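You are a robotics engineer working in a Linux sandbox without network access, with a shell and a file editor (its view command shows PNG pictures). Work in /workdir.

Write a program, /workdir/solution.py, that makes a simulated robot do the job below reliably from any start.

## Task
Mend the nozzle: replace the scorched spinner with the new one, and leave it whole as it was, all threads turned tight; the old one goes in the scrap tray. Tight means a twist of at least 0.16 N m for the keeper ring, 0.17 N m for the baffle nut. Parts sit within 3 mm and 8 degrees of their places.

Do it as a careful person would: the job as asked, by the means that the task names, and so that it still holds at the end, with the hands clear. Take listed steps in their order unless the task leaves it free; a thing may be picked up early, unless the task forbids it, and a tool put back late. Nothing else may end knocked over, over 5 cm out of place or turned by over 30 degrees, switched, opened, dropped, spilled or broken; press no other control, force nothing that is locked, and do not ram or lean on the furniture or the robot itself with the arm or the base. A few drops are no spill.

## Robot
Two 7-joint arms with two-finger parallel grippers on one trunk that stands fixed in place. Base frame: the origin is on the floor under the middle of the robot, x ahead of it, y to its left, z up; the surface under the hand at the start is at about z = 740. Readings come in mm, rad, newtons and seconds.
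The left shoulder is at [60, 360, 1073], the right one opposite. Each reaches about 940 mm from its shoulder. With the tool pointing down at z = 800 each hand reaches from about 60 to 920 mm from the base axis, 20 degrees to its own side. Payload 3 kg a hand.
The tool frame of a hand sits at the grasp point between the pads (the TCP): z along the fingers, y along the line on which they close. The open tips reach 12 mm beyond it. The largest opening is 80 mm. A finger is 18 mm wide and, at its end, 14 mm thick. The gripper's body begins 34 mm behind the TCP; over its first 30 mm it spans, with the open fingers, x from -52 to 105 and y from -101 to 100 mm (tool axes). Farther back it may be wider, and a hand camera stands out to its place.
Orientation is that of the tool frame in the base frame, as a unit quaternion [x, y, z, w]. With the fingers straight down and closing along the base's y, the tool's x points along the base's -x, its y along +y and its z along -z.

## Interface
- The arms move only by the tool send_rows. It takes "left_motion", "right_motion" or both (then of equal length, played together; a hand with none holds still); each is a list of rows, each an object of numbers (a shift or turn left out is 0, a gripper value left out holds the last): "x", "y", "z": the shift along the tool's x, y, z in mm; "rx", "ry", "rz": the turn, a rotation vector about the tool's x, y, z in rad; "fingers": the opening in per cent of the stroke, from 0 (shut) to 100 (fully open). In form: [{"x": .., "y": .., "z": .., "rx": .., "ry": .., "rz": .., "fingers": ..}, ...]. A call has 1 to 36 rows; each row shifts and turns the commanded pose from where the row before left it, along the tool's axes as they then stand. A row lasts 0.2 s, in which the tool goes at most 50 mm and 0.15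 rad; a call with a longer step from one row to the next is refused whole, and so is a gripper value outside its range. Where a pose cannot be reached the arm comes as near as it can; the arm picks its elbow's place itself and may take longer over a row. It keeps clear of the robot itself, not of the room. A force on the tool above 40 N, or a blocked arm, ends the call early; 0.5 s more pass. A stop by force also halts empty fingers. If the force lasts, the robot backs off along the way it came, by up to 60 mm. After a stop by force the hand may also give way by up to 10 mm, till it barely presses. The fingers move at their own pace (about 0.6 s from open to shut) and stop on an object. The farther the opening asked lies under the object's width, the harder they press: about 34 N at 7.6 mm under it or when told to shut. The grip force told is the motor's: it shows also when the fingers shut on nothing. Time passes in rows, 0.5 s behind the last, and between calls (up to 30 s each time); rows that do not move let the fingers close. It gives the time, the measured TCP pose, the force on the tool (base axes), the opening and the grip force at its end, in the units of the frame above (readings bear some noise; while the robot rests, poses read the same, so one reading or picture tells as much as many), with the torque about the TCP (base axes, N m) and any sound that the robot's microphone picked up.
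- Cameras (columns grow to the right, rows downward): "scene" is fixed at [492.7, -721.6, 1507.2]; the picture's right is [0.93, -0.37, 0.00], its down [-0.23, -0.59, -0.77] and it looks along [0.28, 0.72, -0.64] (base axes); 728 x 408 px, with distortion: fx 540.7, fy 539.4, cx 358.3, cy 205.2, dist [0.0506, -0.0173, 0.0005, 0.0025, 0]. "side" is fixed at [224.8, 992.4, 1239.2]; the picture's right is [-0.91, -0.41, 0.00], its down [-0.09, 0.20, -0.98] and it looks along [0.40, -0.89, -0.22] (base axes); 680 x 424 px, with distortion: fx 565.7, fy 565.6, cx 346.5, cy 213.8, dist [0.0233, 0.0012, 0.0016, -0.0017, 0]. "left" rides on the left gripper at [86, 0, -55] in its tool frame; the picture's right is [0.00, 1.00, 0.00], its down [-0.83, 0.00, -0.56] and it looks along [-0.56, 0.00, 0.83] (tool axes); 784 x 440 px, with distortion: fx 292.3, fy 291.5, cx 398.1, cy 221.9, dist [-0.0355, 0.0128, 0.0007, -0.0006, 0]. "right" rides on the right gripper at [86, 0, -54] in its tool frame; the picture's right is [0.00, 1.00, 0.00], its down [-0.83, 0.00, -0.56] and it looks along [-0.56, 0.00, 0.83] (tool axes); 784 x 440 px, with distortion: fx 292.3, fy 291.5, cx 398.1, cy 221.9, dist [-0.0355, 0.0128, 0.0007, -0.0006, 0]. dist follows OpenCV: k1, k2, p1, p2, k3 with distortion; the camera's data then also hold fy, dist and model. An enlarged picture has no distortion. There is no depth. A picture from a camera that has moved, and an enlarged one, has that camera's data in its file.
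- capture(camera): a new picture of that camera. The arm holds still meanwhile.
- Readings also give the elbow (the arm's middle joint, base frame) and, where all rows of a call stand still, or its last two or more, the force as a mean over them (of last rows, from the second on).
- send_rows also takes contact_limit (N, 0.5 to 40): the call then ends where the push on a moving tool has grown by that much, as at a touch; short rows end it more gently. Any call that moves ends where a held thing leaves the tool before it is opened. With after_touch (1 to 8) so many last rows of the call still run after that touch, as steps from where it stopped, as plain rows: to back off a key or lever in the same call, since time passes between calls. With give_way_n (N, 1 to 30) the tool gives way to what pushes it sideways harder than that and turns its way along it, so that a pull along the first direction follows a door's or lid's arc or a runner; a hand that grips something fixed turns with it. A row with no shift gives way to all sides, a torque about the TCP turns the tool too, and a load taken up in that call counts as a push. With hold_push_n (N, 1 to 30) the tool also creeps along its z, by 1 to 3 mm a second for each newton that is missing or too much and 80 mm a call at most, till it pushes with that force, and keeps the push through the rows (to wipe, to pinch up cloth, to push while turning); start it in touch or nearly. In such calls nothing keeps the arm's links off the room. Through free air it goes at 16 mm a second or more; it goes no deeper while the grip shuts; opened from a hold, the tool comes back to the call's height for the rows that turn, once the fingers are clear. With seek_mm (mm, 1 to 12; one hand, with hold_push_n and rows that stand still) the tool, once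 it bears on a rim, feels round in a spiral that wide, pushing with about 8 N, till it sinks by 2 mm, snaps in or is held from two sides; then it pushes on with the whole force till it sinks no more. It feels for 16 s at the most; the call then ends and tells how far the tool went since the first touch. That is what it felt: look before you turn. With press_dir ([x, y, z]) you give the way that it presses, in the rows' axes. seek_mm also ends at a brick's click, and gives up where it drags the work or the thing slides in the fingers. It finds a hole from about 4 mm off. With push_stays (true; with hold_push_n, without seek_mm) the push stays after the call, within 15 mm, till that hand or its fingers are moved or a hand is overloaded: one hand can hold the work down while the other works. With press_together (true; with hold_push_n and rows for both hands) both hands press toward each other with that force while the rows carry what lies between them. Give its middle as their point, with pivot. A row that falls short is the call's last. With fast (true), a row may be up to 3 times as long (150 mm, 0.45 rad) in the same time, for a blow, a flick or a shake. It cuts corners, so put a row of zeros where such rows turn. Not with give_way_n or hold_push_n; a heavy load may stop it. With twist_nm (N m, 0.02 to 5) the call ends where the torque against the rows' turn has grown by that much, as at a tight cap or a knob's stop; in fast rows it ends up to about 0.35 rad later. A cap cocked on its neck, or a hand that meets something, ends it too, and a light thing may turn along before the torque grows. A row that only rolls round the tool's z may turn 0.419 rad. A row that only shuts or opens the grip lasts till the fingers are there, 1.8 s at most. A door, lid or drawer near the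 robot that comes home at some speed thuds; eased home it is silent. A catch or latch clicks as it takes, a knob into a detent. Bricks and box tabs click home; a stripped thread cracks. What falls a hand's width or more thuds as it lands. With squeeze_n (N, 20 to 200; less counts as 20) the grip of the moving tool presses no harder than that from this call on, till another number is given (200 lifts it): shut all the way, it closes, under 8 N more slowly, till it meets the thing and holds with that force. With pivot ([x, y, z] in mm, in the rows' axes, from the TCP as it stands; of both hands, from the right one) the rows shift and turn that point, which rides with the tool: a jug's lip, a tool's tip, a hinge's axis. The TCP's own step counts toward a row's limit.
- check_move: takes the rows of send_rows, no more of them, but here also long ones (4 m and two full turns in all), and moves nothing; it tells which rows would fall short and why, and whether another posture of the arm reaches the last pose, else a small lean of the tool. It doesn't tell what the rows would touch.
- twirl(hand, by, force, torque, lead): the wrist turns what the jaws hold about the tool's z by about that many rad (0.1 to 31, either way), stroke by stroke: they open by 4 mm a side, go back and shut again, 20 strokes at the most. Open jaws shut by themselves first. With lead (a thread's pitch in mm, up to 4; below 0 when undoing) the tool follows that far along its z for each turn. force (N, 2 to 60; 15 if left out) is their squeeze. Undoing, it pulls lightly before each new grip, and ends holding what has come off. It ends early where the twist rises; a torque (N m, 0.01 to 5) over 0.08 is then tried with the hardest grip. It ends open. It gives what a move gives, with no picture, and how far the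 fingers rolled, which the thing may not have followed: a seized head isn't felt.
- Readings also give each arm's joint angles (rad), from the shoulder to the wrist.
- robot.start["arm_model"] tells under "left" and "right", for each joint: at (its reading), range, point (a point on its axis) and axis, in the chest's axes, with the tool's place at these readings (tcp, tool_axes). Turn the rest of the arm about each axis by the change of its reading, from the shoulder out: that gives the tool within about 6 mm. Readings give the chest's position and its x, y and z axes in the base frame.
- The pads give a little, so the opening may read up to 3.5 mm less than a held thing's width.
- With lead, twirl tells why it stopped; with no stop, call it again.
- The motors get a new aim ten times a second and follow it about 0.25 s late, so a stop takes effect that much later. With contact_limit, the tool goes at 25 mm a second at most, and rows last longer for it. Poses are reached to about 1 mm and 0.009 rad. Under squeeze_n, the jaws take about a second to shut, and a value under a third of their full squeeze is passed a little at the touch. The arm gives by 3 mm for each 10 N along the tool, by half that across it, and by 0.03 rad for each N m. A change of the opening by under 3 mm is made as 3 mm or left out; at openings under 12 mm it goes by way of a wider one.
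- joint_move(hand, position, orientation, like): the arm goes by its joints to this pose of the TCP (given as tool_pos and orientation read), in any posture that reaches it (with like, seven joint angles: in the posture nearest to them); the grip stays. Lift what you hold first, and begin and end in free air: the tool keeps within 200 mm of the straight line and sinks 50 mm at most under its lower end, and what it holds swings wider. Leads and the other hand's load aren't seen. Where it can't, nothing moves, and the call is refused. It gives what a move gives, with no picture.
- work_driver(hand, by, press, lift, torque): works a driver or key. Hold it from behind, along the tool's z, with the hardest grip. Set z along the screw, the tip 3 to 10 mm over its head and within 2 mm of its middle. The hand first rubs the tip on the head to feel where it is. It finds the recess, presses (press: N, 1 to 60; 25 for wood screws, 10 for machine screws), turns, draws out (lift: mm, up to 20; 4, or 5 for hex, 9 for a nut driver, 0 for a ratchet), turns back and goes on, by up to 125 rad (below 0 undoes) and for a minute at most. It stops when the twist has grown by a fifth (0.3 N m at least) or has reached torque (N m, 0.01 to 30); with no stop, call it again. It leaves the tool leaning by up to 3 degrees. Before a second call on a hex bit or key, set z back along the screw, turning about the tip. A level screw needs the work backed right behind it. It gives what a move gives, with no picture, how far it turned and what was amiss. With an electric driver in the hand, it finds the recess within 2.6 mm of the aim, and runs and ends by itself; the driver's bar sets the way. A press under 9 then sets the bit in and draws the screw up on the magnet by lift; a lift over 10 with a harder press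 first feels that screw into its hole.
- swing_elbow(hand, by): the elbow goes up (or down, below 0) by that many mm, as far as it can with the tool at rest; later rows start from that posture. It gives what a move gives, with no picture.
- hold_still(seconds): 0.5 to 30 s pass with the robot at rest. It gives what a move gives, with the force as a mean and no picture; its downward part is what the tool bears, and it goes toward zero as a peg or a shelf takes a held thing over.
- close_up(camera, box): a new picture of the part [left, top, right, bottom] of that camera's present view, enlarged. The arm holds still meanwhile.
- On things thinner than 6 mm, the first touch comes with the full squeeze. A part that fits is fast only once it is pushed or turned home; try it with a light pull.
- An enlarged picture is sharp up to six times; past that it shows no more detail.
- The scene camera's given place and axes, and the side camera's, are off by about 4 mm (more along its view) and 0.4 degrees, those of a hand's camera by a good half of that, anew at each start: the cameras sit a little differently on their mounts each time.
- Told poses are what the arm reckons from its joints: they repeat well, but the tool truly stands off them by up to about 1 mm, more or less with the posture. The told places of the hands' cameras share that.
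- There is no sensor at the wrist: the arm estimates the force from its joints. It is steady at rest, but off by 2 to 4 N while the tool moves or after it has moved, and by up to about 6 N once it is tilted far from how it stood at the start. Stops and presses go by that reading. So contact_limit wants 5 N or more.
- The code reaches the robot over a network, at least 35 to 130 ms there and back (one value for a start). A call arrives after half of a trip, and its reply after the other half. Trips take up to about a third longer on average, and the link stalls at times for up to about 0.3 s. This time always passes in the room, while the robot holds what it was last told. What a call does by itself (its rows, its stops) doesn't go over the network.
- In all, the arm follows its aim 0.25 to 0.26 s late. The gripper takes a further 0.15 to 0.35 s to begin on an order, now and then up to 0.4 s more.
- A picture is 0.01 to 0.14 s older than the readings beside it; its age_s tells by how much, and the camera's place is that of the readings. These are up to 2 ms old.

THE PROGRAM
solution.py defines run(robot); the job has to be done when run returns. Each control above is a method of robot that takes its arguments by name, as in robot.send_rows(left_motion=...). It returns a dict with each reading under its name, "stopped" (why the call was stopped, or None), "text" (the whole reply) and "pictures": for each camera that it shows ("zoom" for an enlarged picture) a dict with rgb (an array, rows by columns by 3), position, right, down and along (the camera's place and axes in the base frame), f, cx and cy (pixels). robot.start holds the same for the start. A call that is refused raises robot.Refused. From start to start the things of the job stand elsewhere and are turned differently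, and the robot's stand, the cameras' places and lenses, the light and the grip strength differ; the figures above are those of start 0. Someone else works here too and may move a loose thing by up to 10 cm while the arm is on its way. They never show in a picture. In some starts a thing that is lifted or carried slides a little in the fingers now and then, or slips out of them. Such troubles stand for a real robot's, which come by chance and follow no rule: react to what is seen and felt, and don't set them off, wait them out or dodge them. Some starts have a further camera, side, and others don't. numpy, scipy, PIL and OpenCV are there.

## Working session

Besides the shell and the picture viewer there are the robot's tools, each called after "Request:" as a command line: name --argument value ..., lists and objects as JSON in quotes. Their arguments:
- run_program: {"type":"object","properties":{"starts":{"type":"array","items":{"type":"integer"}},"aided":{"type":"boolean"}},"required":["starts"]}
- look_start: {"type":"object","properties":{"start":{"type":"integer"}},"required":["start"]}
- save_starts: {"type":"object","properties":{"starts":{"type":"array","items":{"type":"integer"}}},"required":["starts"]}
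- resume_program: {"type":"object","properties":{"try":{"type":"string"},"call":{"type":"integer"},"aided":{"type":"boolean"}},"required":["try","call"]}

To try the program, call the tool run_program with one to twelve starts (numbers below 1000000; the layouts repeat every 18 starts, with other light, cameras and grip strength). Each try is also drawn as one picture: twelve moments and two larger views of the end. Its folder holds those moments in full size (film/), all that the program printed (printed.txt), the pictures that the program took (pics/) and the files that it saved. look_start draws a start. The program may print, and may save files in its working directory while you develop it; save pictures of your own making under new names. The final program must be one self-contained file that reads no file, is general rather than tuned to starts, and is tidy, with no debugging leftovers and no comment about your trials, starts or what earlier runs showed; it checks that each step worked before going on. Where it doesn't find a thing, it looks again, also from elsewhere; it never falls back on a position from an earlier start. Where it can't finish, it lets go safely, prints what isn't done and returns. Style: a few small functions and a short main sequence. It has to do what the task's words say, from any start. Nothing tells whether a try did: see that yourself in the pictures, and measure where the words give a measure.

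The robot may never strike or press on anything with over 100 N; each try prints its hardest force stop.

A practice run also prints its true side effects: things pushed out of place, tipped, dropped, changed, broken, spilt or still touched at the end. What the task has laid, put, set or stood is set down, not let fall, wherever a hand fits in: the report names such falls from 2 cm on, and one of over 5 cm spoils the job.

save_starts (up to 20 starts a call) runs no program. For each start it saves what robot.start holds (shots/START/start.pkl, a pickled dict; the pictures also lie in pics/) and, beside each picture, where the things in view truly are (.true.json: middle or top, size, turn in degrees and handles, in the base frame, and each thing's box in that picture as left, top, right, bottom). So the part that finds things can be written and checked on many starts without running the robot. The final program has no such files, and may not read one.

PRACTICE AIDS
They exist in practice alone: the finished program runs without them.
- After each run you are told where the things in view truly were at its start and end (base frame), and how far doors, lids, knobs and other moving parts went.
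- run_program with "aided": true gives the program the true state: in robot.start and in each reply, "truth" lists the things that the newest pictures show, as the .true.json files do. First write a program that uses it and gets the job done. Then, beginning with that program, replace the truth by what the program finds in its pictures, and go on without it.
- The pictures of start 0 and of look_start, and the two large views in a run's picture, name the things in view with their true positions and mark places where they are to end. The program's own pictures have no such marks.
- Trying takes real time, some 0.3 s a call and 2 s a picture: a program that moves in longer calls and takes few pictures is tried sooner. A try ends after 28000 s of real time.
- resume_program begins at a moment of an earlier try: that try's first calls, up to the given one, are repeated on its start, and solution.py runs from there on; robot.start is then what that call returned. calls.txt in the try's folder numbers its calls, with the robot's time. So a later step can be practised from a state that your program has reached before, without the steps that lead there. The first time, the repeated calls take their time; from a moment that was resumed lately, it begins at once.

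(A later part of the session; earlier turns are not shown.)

Request:
run_program --starts '[2,3,4,5,7,9]' --aided true

```text
start 2: the program ran to its end; ended at 1086 s after 363 calls; force stops 0; side effects: none; picture: runs/018_start2/film.png
truly, at the start (base frame, mm): spinner middle [653.0, -28.0, 748.0], turned -59.0 degrees; baffle disc middle [660.0, -140.0, 909.0], turned -20.0 degrees; keeper ring middle [660.0, -140.0, 897.0], turned -20.0 degrees; baffle nut middle [660.0, -140.0, 919.0], turned -20.0 degrees; rubber bumper middle [660.0, -140.0, 883.0], turned -20.0 degrees; scrap top [788.0, 103.0, 744.0], turned -65.0 degrees; scrap tray middle [788.0, 103.0, 755.0], turned -65.0 degrees
truly, at the end (base frame, mm): spinner middle [660.0, -140.0, 888.0], turned -8.0 degrees; baffle disc middle [660.0, -140.0, 909.0], turned -20.0 degrees; keeper ring middle [660.0, -140.0, 897.0], turned 167.0 degrees; baffle nut middle [660.0, -140.0, 919.0], turned 159.0 degrees; rubber bumper middle [660.0, -140.0, 883.0], turned -20.0 degrees; scorched spinner middle [792.0, 94.0, 752.0], turned 48.0 degrees; scrap top [788.0, 103.0, 744.0], turned -65.0 degrees
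 bumper #339
    #340 1054s send_ right=10 [525.3, 26.3, 1000.4] yaw 0.60 lean 0.00 F [0.7, -1.7, -3.0] gap 9.3 
    #341 1056s send_ right=5 [659.9, -115.1, 1001.3] yaw -0.00 lean -0.01 F [-0.6, -2.5, -0.7] gap 9.3 
    #342 1056s send_ right=1 [659.7, -114.9, 1000.1] yaw 0.00 lean 0.00 F [-0.4, -1.1, -2.6] gap 9.3 
  FIT41 insert rubber bumper [ 660.51 -138.9   945.95] score 0.49 d_guess [0.6  1.   1.15] err [ 0.51  1.1  -0.05] tilt 2 yaw -17.0
    #345 1058s send_ right=3 [659.3, -115.6, 987.4] yaw 0.00 lean 0.00 F [-0.1, -2.6, -2.4] gap 9.3 
    #346 1064s send_ right=25 conta=6 [658.9, -115.2, 939.7] yaw -0.00 lean -0.00 F [-0.1, -0.1, -1.4] gap 9.3 
    #347 1065s send_ right=1 [659.0, -115.2, 939.8] yaw -0.00 lean -0.00 F [0.0, -0.3, -0.7] gap 21.3 
put_on rubber bumper #347
    #348 1066s send_ right=1 [659.1, -115.1, 958.3] yaw -0.00 lean -0.00 F [-0.6, -2.1, -1.8] gap 21.3 
    #349 1066s send_ right=1 [659.9, -139.1, 965.3] yaw 0.00 lean 0.00 F [1.4, -1.8, -0.2] gap 21.3 
    #350 1067s send_ right=1 [659.9, -138.9, 965.2] yaw 0.00 lean 0.00 F [1.4, -1.7, -0.3] gap 21.3 
  FIT42 inspect rubber bumper [ 660.35 -139.75  857.6 ] score 0.84 d_guess [ 0.25 -0.15 -6.5 ] err [0.35 0.25 0.6 ] tilt 0 yaw -20.0
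 grasp rubber bumper #352
    #353 1069s send_ right=1 [660.2, -140.3, 965.1] yaw -0.00 lean -0.00 F [-0.4, -2.3, -1.8] gap 74.5 
    #354 1071s send_ right=5 conta=10 [660.0, -140.2, 923.6] yaw 0.00 lean 0.00 F [-1.2, -0.2, -0.5] gap 74.5 
    #355 1073s send_ right=7 conta=8 [660.3, -139.8, 898.9] yaw 0.00 lean 0.00 F [0.1, -2.4, -1.7] gap 74.5 
    #356 1075s send_ right=1 squee=200 [660.4, -139.8, 898.9] yaw 0.00 lean 0.00 F [0.2, -2.4, -1.5] gap 58.5 
 press_home rubber bumper #356
    #357 1078s send_ right=14 conta=24 [660.1, -139.8, 897.6] yaw 0.00 lean -0.00 F [-0.8, -2.6, -1.9] gap 58.5 >> heard: snap / stopped in row 14 (right hand): touch
    #358 1079s send_ right=1 [660.2, -139.7, 897.7] yaw 0.00 lean 0.00 F [-0.3, -2.6, -2.8] gap 79.5 
put_on rubber bumper #358
    #359 1081s send_ right=4 [660.4, -139.3, 964.3] yaw -0.01 lean 0.00 F [-0.8, -1.8, -1.6] gap 79.5 
  FIT43 inspect rubber bumper [ 659.95 -139.6   856.4 ] score 0.80 d_guess [-0.15  0.   -7.7 ] err [-0.05  0.4   0.4 ] tilt 0 yaw -20.0
    #362 1084s send_ right=11 [400.9, -468.9, 1091.7] yaw -0.01 lean -0.00 F [0.2, -1.1, -2.4] gap 79.5 
    #363 1086s send_ right=1 [399.5, -470.2, 1091.1] yaw 0.00 lean 0.00 F [-1.1, -1.2, -1.6] gap 79.5 
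END sim 1086 s, real 390 s, cpu 9

start 3: the program ran to its end; ended at 1243 s after 327 calls; force stops 0; side effects: none; picture: runs/018_start3/film.png
truly, at the start (base frame, mm): spinner middle [651.0, 12.0, 748.0], turned 10.0 degrees; baffle disc middle [760.0, -140.0, 909.0], turned -20.0 degrees; keeper ring middle [760.0, -140.0, 897.0], turned -20.0 degrees; baffle nut middle [760.0, -140.0, 919.0], turned -20.0 degrees; rubber bumper middle [760.0, -140.0, 883.0], turned -20.0 degrees; scrap top [802.0, 82.0, 744.0], turned 155.0 degrees
truly, at the end (base frame, mm): spinner middle [761.0, -139.0, 888.0], turned -30.0 degrees; baffle disc middle [760.0, -139.0, 909.0], turned -15.0 degrees; keeper ring middle [760.0, -140.0, 897.0], turned 145.0 degrees; baffle nut middle [760.0, -140.0, 919.0], turned 140.0 degrees; rubber bumper middle [760.0, -140.0, 883.0], turned -8.0 degrees; scorched spinner middle [803.0, 77.0, 752.0], turned 90.0 degrees; scrap top [802.0, 82.0, 744.0], turned 155.0 degrees
IT34 insert rubber bumper [ 761.12 -137.7   945.2 ] score 0.39 d_guess [ 1.55  1.6  -0.7 ] err [ 1.12  1.3  -1.8 ] tilt 4 yaw -11.0
    #308 1201s send_ right=3 [758.8, -117.3, 989.2] yaw 0.00 lean -0.00 F [-0.7, 1.7, -0.2] gap 8.8 
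    #309 1206s send_ right=25 conta=6 [758.6, -116.3, 951.2] yaw 0.00 lean -0.00 F [-1.8, 0.4, 1.9] gap 8.8 >> stopped in row 21 (right hand): touch
    #310 1221s send_ right=3 hold_=8 seek_=5 [758.2, -109.9, 937.3] yaw 0.03 lean 0.00 F [-1.3, 1.7, 1.6] gap 8.8 >> the right tool went since the first touch: [-0.2, 6.7, -13.7] / stopped in row 3 (right hand): it sank and bears again, or is held from two sides; the commanded pose is now the measured one
    #311 1222s send_ right=1 [758.1, -110.0, 937.4] yaw 0.03 lean -0.00 F [-1.0, 1.3, 0.8] gap 20.8 
put_on rubber bumper #311
    #312 1223s send_ right=2 [758.3, -109.7, 957.7] yaw 0.03 lean -0.00 F [-1.1, -0.3, -1.1] gap 20.8 
    #313 1224s send_ right=1 [759.4, -139.2, 965.7] yaw 0.00 lean -0.00 F [-1.4, 1.3, 0.3] gap 20.8 
    #314 1225s send_ right=1 [760.8, -140.8, 966.1] yaw 0.00 lean 0.00 F [-1.1, 0.9, 0.7] gap 20.8 
  FIT35 inspect rubber bumper [ 759.6  -140.25  858.15] score 0.81 d_guess [-0.4  -0.15 -6.45] err [-0.4  -0.25  1.15] tilt 0 yaw -8.0
 grasp rubber bumper #316
    #317 1226s send_ right=1 [760.7, -140.8, 965.8] yaw 0.00 lean 0.00 F [-1.1, 1.0, 0.6] gap 73.5 
    #318 1229s send_ right=5 conta=10 [760.3, -140.5, 924.8] yaw 0.00 lean 0.00 F [-0.4, 0.7, 1.9] gap 73.5 
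    #319 1230s send_ right=7 conta=8 [760.2, -140.4, 898.8] yaw -0.00 lean -0.00 F [-1.0, 1.2, 2.1] gap 73.5 
    #320 1232s send_ right=1 squee=200 [760.2, -140.4, 898.9] yaw -0.00 lean -0.00 F [-1.2, 1.0, 2.0] gap 58.0 
 press_home rubber bumper #320
    #321 1235s send_ right=14 conta=24 [760.2, -140.0, 897.8] yaw -0.00 lean -0.01 F [-9.6, -2.3, 23.6] gap 58.0 >> heard: snap
the bumper met no firm stop
    #322 1237s send_ right=1 [760.2, -140.1, 897.7] yaw -0.00 lean -0.01 F [-0.7, 0.7, 2.0] gap 80.0 
put_on rubber bumper #322
    #323 1239s send_ right=4 [759.6, -140.2, 958.9] yaw -0.00 lean 0.00 F [0.4, 1.4, -0.4] gap 80.0 
  FIT36 inspect rubber bumper [ 759.6  -139.95  856.85] score 0.77 d_guess [-0.4   0.15 -7.75] err [-0.4   0.05  0.85] tilt 0 yaw -8.0
    #326 1242s send_ right=13 [399.5, -469.0, 1088.4] yaw 0.00 lean 0.00 F [-1.3, 0.6, 0.4] gap 80.0 
    #327 1243s send_ right=1 [400.2, -470.1, 1089.6] yaw 0.00 lean 0.00 F [-1.2, 1.4, 0.5] gap 80.0 
END sim 1243 s, real 454 s, cpu 8

start 4: the program ran to its end; ended at 1758 s after 392 calls; force stops 10, the hardest at 40 N; side effects: none; picture: runs/018_start4/film.png
truly, at the start (base frame, mm): spinner middle [712.0, -22.0, 748.0], turned -113.0 degrees; baffle disc middle [660.0, -140.0, 909.0], turned -20.0 degrees; keeper ring middle [660.0, -140.0, 897.0], turned -20.0 degrees; baffle nut middle [660.0, -140.0, 919.0], turned -20.0 degrees; rubber bumper middle [660.0, -140.0, 883.0], turned -20.0 degrees; scrap top [721.0, 114.0, 744.0], turned -103.0 degrees; scrap tray middle [721.0, 114.0, 755.0], turned -103.0 degrees
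truly, at the end (base frame, mm): spinner middle [660.0, -139.0, 888.0], turned -100.0 degrees; baffle disc middle [660.0, -140.0, 909.0], turned -20.0 degrees; keeper ring middle [660.0, -140.0, 897.0], turned -130.0 degrees; baffle nut middle [660.0, -140.0, 919.0], turned 139.0 degrees; rubber bumper middle [660.0, -140.0, 883.0], turned 1.0 degrees; scorched spinner middle [726.0, 117.0, 752.0], turned -3.0 degrees; scrap top [721.0, 114.0, 744.0], turned -103.0 degrees
rdest at 40 N / stopped in row 3 (right hand): it sank and bears again, or is held from two sides; the commanded pose is now the measured one
    #376 1736s send_ right=1 [662.2, -115.2, 937.5] yaw -0.00 lean 0.01 F [-1.9, -2.1, -1.7] gap 21.2 >> stops so far: 10, the hardest at 40 N
put_on rubber bumper #376
    #377 1737s send_ right=2 [662.4, -116.2, 957.4] yaw -0.00 lean 0.01 F [1.1, -2.1, -4.5] gap 21.2 >> stops so far: 10, the hardest at 40 N
    #378 1738s send_ right=1 [660.3, -139.5, 965.1] yaw -0.00 lean 0.00 F [-0.5, -2.8, -1.2] gap 21.2 >> stops so far: 10, the hardest at 40 N
    #379 1739s send_ right=1 [660.3, -139.5, 965.1] yaw 0.01 lean -0.00 F [-0.2, -2.9, -1.8] gap 21.2 >> stops so far: 10, the hardest at 40 N
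  FIT40 inspect rubber bumper [ 660.6  -139.7   857.95] score 0.79 d_guess [ 0.4   0.   -6.55] err [0.6  0.3  0.95] tilt 0 yaw 1.0
 grasp rubber bumper #381
    #382 1741s send_ right=1 [660.3, -139.5, 965.2] yaw 0.01 lean -0.00 F [-0.2, -2.9, -1.8] gap 74.0 >> stops so far: 10, the hardest at 40 N
    #383 1744s send_ right=5 conta=10 [660.0, -139.0, 923.6] yaw 0.01 lean -0.00 F [0.4, -3.3, -1.9] gap 74.0 >> stops so far: 10, the hardest at 40 N
    #384 1746s send_ right=7 conta=8 [660.4, -140.2, 899.6] yaw -0.00 lean 0.00 F [-1.1, -3.4, -1.5] gap 74.0 >> stops so far: 10, the hardest at 40 N
    #385 1748s send_ right=1 squee=200 [660.4, -140.2, 899.6] yaw -0.00 lean 0.00 F [-1.1, -3.4, -1.5] gap 58.4 >> stops so far: 10, the hardest at 40 N
 press_home rubber bumper #385
    #386 1751s send_ right=14 conta=24 [660.1, -139.9, 898.3] yaw -0.00 lean -0.00 F [-0.6, -4.3, -1.4] gap 58.4 >> heard: snap / stops so far: 10, the hardest at 40 N / stopped in row 14 (right hand): touch
    #387 1752s send_ right=1 [660.1, -139.9, 898.2] yaw -0.00 lean -0.00 F [-0.6, -3.9, -2.0] gap 79.6 >> stops so far: 10, the hardest at 40 N
put_on rubber bumper #387
    #388 1754s send_ right=4 [660.3, -139.6, 965.8] yaw 0.01 lean 0.01 F [0.3, -2.9, -1.6] gap 79.6 >> stops so far: 10, the hardest at 40 N
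  FIT41 inspect rubber bumper [ 660.35 -139.7   856.2 ] score 0.73 d_guess [ 0.15  0.   -8.3 ] err [0.35 0.3  0.2 ] tilt 0 yaw 1.0
    #391 1757s send_ right=11 [399.7, -469.4, 1088.8] yaw -0.00 lean -0.00 F [-1.1, -1.2, -2.5] gap 79.6 >> stops so far: 10, the hardest at 40 N
    #392 1758s send_ right=1 [399.9, -469.7, 1091.1] yaw -0.00 lean -0.00 F [-1.5, -2.3, -2.8] gap 79.6 >> stops so far: 10, the hardest at 40 N
END sim 1758 s, real 564 s, cpu 9

start 5: the program ran to its end; ended at 776 s after 1093 calls; force stops 0; side effects: none; picture: runs/018_start5/film.png
truly, at the start (base frame, mm): spinner middle [743.0, -38.0, 748.0], turned -11.0 degrees; baffle disc middle [710.0, -140.0, 909.0], turned -20.0 degrees; keeper ring middle [710.0, -140.0, 897.0], turned -20.0 degrees; baffle nut middle [710.0, -140.0, 919.0], turned -20.0 degrees; rubber bumper middle [710.0, -140.0, 883.0], turned -20.0 degrees; scrap top [575.0, 9.0, 744.0], turned 135.0 degrees
truly, at the end (base frame, mm): spinner middle [743.0, -38.0, 748.0], turned -11.0 degrees; baffle disc middle [710.0, -140.0, 909.0], turned -20.0 degrees; keeper ring middle [710.0, -140.0, 897.0], turned -20.0 degrees; baffle nut middle [710.0, -140.0, 919.0], turned -20.0 degrees; rubber bumper middle [574.0, -337.0, 770.0], turned -27.0 degrees; scorched spinner middle [710.0, -140.0, 888.0], turned -20.0 degrees; scrap top [575.0, 9.0, 744.0], turned 135.0 degrees
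42.15] score 0.25 d_guess [-0.6   4.45  2.15] err [193.4  269.45  -0.85] tilt 90 yaw -27.0
  FIT561 search rubber bumper [ 569.25 -327.55  742.75] score 0.18 d_guess [1.25 0.45 2.75] err [-4.75  9.45 -0.25] tilt 90 yaw -27.0
  FIT562 search rubber bumper [818.05  -1.95 737.95] score 0.18 d_guess [-1.95 -1.95 -2.05] err [244.05 335.05  -5.05] tilt 90 yaw -27.0
    #1078 764s send_ right=7 [699.7, -149.8, 1080.0] yaw -0.00 lean 0.15 F [-0.1, -0.4, -0.3] gap 40.1 
    #1079 765s send_ right=1 [699.9, -149.7, 1079.6] yaw -0.00 lean 0.16 F [0.0, 0.4, -0.5] gap 40.1 
  FIT563 search rubber bumper [ 757.75 -137.25  739.35] score 0.35 d_guess [-0.25 -1.25 -0.65] err [183.75 199.75  -3.65] tilt 90 yaw -27.0
  FIT564 search rubber bumper [ 891.05 -296.9   736.2 ] score 0.29 d_guess [ 3.05 -0.9  -3.8 ] err [317.05  40.1   -6.8 ] tilt 90 yaw -27.0
  FIT565 search rubber bumper [728.85 -52.4  743.25] score 0.37 d_guess [-1.15 -0.4   3.25] err [154.85 284.6    0.25] tilt 90 yaw -27.0
  FIT566 search rubber bumper [ 574.85 -342.8   736.2 ] score 0.25 d_guess [ 4.85 -2.8  -3.8 ] err [ 0.85 -5.8  -6.8 ] tilt 90 yaw -27.0
    #1085 769s send_ right=8 [400.2, -130.3, 1078.9] yaw 0.00 lean 0.15 F [1.0, 0.4, -0.1] gap 40.1 
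    #1086 771s send_ right=1 [400.7, -130.3, 1080.2] yaw 0.00 lean 0.15 F [0.9, 0.2, -0.5] gap 40.1 
  FIT567 search rubber bumper [ 787.45 -143.6   737.1 ] score 0.31 d_guess [ 5.45 -3.6  -2.9 ] err [213.45 193.4   -5.9 ] tilt 90 yaw -27.0
  FIT568 search rubber bumper [795.9   -1.45 738.4 ] score 0.20 d_guess [ 5.9  -3.45 -1.6 ] err [221.9  335.55  -4.6 ] tilt 90 yaw -27.0
  FIT569 search rubber bumper [ 565.55 -337.75  736.1 ] score 0.21 d_guess [-2.45  0.25 -3.9 ] err [-8.45 -0.75 -6.9 ] tilt 90 yaw -27.0
  FIT570 search rubber bumper [ 657.95 -104.    743.45] score 0.23 d_guess [1.95 6.   3.45] err [ 83.95 233.     0.45] tilt 90 yaw -27.0
rubber bumper: it is nowhere to be seen
 empty_hands #1091
    #1092 775s send_ right=9 [399.0, -470.8, 1089.8] yaw 0.00 lean -0.00 F [-0.8, -0.1, -0.2] gap 40.1 
    #1093 776s send_ right=1 [399.8, -469.8, 1089.7] yaw 0.00 lean -0.00 F [-0.7, -0.6, 0.5] gap 40.1 
Not done: take off - rubber bumper
Not done: take off - baffle nut
Not done: take off - baffle disc
Not done: take off - keeper ring
Not done: scrap - scorched spinner
Not done: put on - new spinner
Not done: put on - keeper ring
Not done: put on - baffle disc
Not done: put on - baffle nut
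Not done: put on - rubber bumper
END sim 776 s, real 578 s, cpu 123

start 7: the program ran to its end; ended at 1048 s after 313 calls; force stops 0; side effects: none; picture: runs/018_start7/film.png
truly, at the start (base frame, mm): spinner middle [694.0, -162.0, 748.0], turned 35.0 degrees; baffle disc middle [760.0, -90.0, 909.0], turned -20.0 degrees; keeper ring middle [760.0, -90.0, 897.0], turned -20.0 degrees; baffle nut middle [760.0, -90.0, 919.0], turned -20.0 degrees; rubber bumper middle [760.0, -90.0, 883.0], turned -20.0 degrees; scrap top [596.0, 117.0, 744.0], turned 18.0 degrees; scrap tray middle [596.0, 117.0, 755.0], turned 18.0 degrees
truly, at the end (base frame, mm): spinner middle [760.0, -90.0, 888.0], turned -154.0 degrees; baffle disc middle [760.0, -89.0, 909.0], turned -20.0 degrees; keeper ring middle [760.0, -90.0, 897.0], turned 0.0 degrees; baffle nut middle [760.0, -90.0, 919.0], turned 144.0 degrees; rubber bumper middle [760.0, -90.0, 883.0], turned -13.0 degrees; scorched spinner middle [597.0, 121.0, 752.0], turned 58.0 degrees; scrap top [596.0, 117.0, 744.0], turned 18.0 degrees
0.00 F [1.2, -1.0, -1.2] gap 9.2 
 insert rubber bumper #289
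    #290 1014s send_ right=10 [562.3, -106.4, 1000.0] yaw 0.45 lean 0.00 F [3.2, 0.7, -2.7] gap 9.2 
    #291 1016s send_ right=6 [760.1, -65.0, 1001.5] yaw 0.01 lean 0.00 F [3.5, 1.0, -1.6] gap 9.0 
    #292 1018s send_ right=1 [760.6, -64.0, 1000.1] yaw 0.01 lean 0.00 F [3.3, 1.1, -1.7] gap 9.0 
  FIT32 insert rubber bumper [760.73 -87.5  947.25] score 0.46 d_guess [0.3  1.5  2.25] err [-0.27  1.5   1.25] tilt 2 yaw -19.0
    #295 1019s send_ right=3 [760.2, -65.4, 986.8] yaw -0.00 lean -0.00 F [3.2, 0.9, -2.0] gap 9.0 
    #296 1025s send_ right=24 conta=6 [760.1, -65.5, 938.1] yaw -0.00 lean -0.00 F [2.7, 0.9, -0.7] gap 9.0 
    #297 1026s send_ right=1 [760.1, -65.5, 938.1] yaw -0.00 lean -0.00 F [2.8, 0.8, -0.1] gap 21.1 
put_on rubber bumper #297
    #298 1027s send_ right=1 [759.9, -65.6, 956.6] yaw -0.00 lean -0.00 F [2.2, 0.9, -1.4] gap 21.1 
    #299 1028s send_ right=1 [760.2, -89.8, 965.0] yaw -0.00 lean -0.00 F [1.9, -0.9, -1.4] gap 21.1 
    #300 1028s send_ right=1 [760.3, -89.7, 965.1] yaw -0.00 lean -0.00 F [1.9, -0.8, -1.5] gap 21.1 
  FIT33 inspect rubber bumper [759.7  -89.7  857.85] score 0.74 d_guess [-0.4   0.   -6.45] err [-0.3   0.3   0.85] tilt 0 yaw -13.0
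 grasp rubber bumper #302
    #303 1030s send_ right=1 [759.9, -89.4, 965.1] yaw 0.00 lean -0.00 F [2.5, 0.1, -1.6] gap 74.1 
    #304 1033s send_ right=5 conta=10 [759.9, -88.9, 923.8] yaw 0.00 lean -0.00 F [2.2, 0.4, -0.5] gap 74.1 
    #305 1035s send_ right=7 conta=8 [759.5, -90.1, 898.7] yaw -0.00 lean 0.00 F [2.3, 0.3, -0.9] gap 74.1 
    #306 1037s send_ right=1 squee=200 [759.7, -90.1, 898.8] yaw -0.00 lean 0.00 F [2.5, 0.5, -0.8] gap 57.9 
 press_home rubber bumper #306
    #307 1040s send_ right=14 conta=24 [760.1, -89.7, 897.6] yaw -0.00 lean 0.00 F [-5.7, -3.4, 20.7] gap 57.9 >> heard: snap
the bumper met no firm stop
    #308 1042s send_ right=1 [760.1, -89.8, 897.5] yaw 0.00 lean -0.00 F [3.0, 0.2, -0.4] gap 79.9 
put_on rubber bumper #308
    #309 1044s send_ right=4 [759.9, -90.0, 957.7] yaw 0.00 lean -0.00 F [2.0, 0.2, -1.6] gap 79.9 
  FIT34 inspect rubber bumper [759.85 -89.55 856.55] score 0.79 d_guess [-0.25  0.15 -7.75] err [-0.15  0.45  0.55] tilt 0 yaw -13.0
    #312 1048s send_ right=14 [400.4, -470.8, 1087.3] yaw 0.00 lean -0.00 F [3.4, 0.0, -1.0] gap 79.9 
    #313 1048s send_ right=1 [400.5, -470.6, 1090.1] yaw -0.00 lean 0.00 F [2.8, -1.0, -1.4] gap 79.9 
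END sim 1048 s, real 369 s, cpu 7

start 9: the program ran to its end; ended at 1175 s after 378 calls; force stops 0; side effects: none; picture: runs/018_start9/film.png
truly, at the start (base frame, mm): spinner middle [567.0, -103.0, 748.0], turned 20.0 degrees; baffle disc middle [660.0, -190.0, 909.0], turned -20.0 degrees; keeper ring middle [660.0, -190.0, 897.0], turned -20.0 degrees; baffle nut middle [660.0, -190.0, 919.0], turned -20.0 degrees; rubber bumper middle [660.0, -190.0, 883.0], turned -20.0 degrees; scrap top [814.0, 48.0, 744.0], turned -63.0 degrees; scrap tray middle [814.0, 48.0, 755.0], turned -63.0 degrees
truly, at the end (base frame, mm): spinner middle [660.0, -190.0, 888.0], turned -2.0 degrees; baffle disc middle [661.0, -190.0, 909.0], turned -21.0 degrees; keeper ring middle [660.0, -190.0, 897.0], turned -19.0 degrees; baffle nut middle [660.0, -190.0, 919.0], turned 143.0 degrees; rubber bumper middle [660.0, -190.0, 883.0], turned -12.0 degrees; scorched spinner middle [820.0, 48.0, 752.0], turned 49.0 degrees; scrap top [815.0, 48.0, 744.0], turned -63.0 degrees
, -0.1, -0.6] gap 9.3 
 insert rubber bumper #354
    #355 1145s send_ right=10 [512.1, -289.8, 1000.1] yaw 0.15 lean 0.00 F [0.7, 0.1, -0.7] gap 9.3 
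    #356 1146s send_ right=5 [661.1, -164.2, 1000.0] yaw 0.00 lean 0.00 F [1.3, 0.4, 0.3] gap 9.3 
    #357 1147s send_ right=1 [660.6, -165.3, 1000.1] yaw -0.01 lean -0.00 F [0.8, 0.4, -0.5] gap 9.3 
  FIT36 insert rubber bumper [ 660.  -188.5  947.3] score 0.46 d_guess [0.15 1.8  2.4 ] err [-1.   1.5  1.3] tilt 2 yaw -16.0
    #360 1149s send_ right=3 [660.6, -166.6, 986.3] yaw -0.01 lean -0.00 F [1.3, -0.6, -1.2] gap 9.3 
    #361 1154s send_ right=24 conta=6 [660.7, -165.7, 938.4] yaw -0.01 lean 0.00 F [-0.5, 1.6, 0.0] gap 9.3 
    #362 1155s send_ right=1 [660.9, -166.2, 938.4] yaw -0.01 lean 0.00 F [0.4, -0.3, 0.2] gap 21.3 
put_on rubber bumper #362
    #363 1156s send_ right=1 [660.4, -166.4, 956.4] yaw -0.01 lean 0.00 F [1.0, 0.3, -0.4] gap 21.3 
    #364 1157s send_ right=1 [659.5, -189.1, 964.9] yaw 0.00 lean 0.00 F [0.6, 0.0, 0.1] gap 21.3 
    #365 1157s send_ right=1 [659.6, -189.3, 966.1] yaw 0.00 lean 0.00 F [0.5, 0.4, 0.2] gap 21.3 
  FIT37 inspect rubber bumper [ 659.7  -190.25  857.55] score 0.82 d_guess [ 0.   -0.55 -6.75] err [-0.3  -0.25  0.55] tilt 0 yaw -12.0
 grasp rubber bumper #367
    #368 1159s send_ right=1 [660.0, -189.6, 966.0] yaw 0.00 lean -0.00 F [0.4, 0.7, -0.3] gap 74.4 
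    #369 1161s send_ right=5 conta=10 [659.5, -190.0, 923.6] yaw 0.00 lean -0.00 F [0.5, 0.5, 1.1] gap 74.4 
    #370 1163s send_ right=7 conta=8 [659.3, -190.1, 898.3] yaw 0.00 lean -0.00 F [0.0, -0.7, 1.3] gap 74.4 
    #371 1165s send_ right=1 squee=200 [659.3, -190.1, 898.3] yaw -0.01 lean -0.00 F [0.0, -1.2, 1.2] gap 57.6 
 press_home rubber bumper #371
    #372 1168s send_ right=14 conta=24 [659.5, -189.7, 897.3] yaw -0.00 lean -0.00 F [-7.6, -3.6, 22.4] gap 57.6 >> heard: snap
the bumper met no firm stop
    #373 1170s send_ right=1 [659.4, -189.7, 897.2] yaw -0.00 lean -0.00 F [0.5, -0.8, 1.1] gap 79.5 
put_on rubber bumper #373
    #374 1171s send_ right=4 [660.0, -190.4, 959.7] yaw -0.00 lean 0.00 F [1.1, 0.6, 0.4] gap 79.5 
  FIT38 inspect rubber bumper [ 659.7  -189.95  856.45] score 0.80 d_guess [ 0.   -0.25 -7.85] err [-0.3   0.05  0.45] tilt 0 yaw -12.0
    #377 1174s send_ right=11 [400.0, -471.2, 1086.4] yaw -0.00 lean 0.00 F [0.5, -0.6, -0.1] gap 79.5 
    #378 1175s send_ right=1 [400.1, -470.8, 1088.1] yaw -0.00 lean 0.00 F [1.1, -0.5, -0.6] gap 79.5 
END sim 1175 s, real 440 s, cpu 8
```

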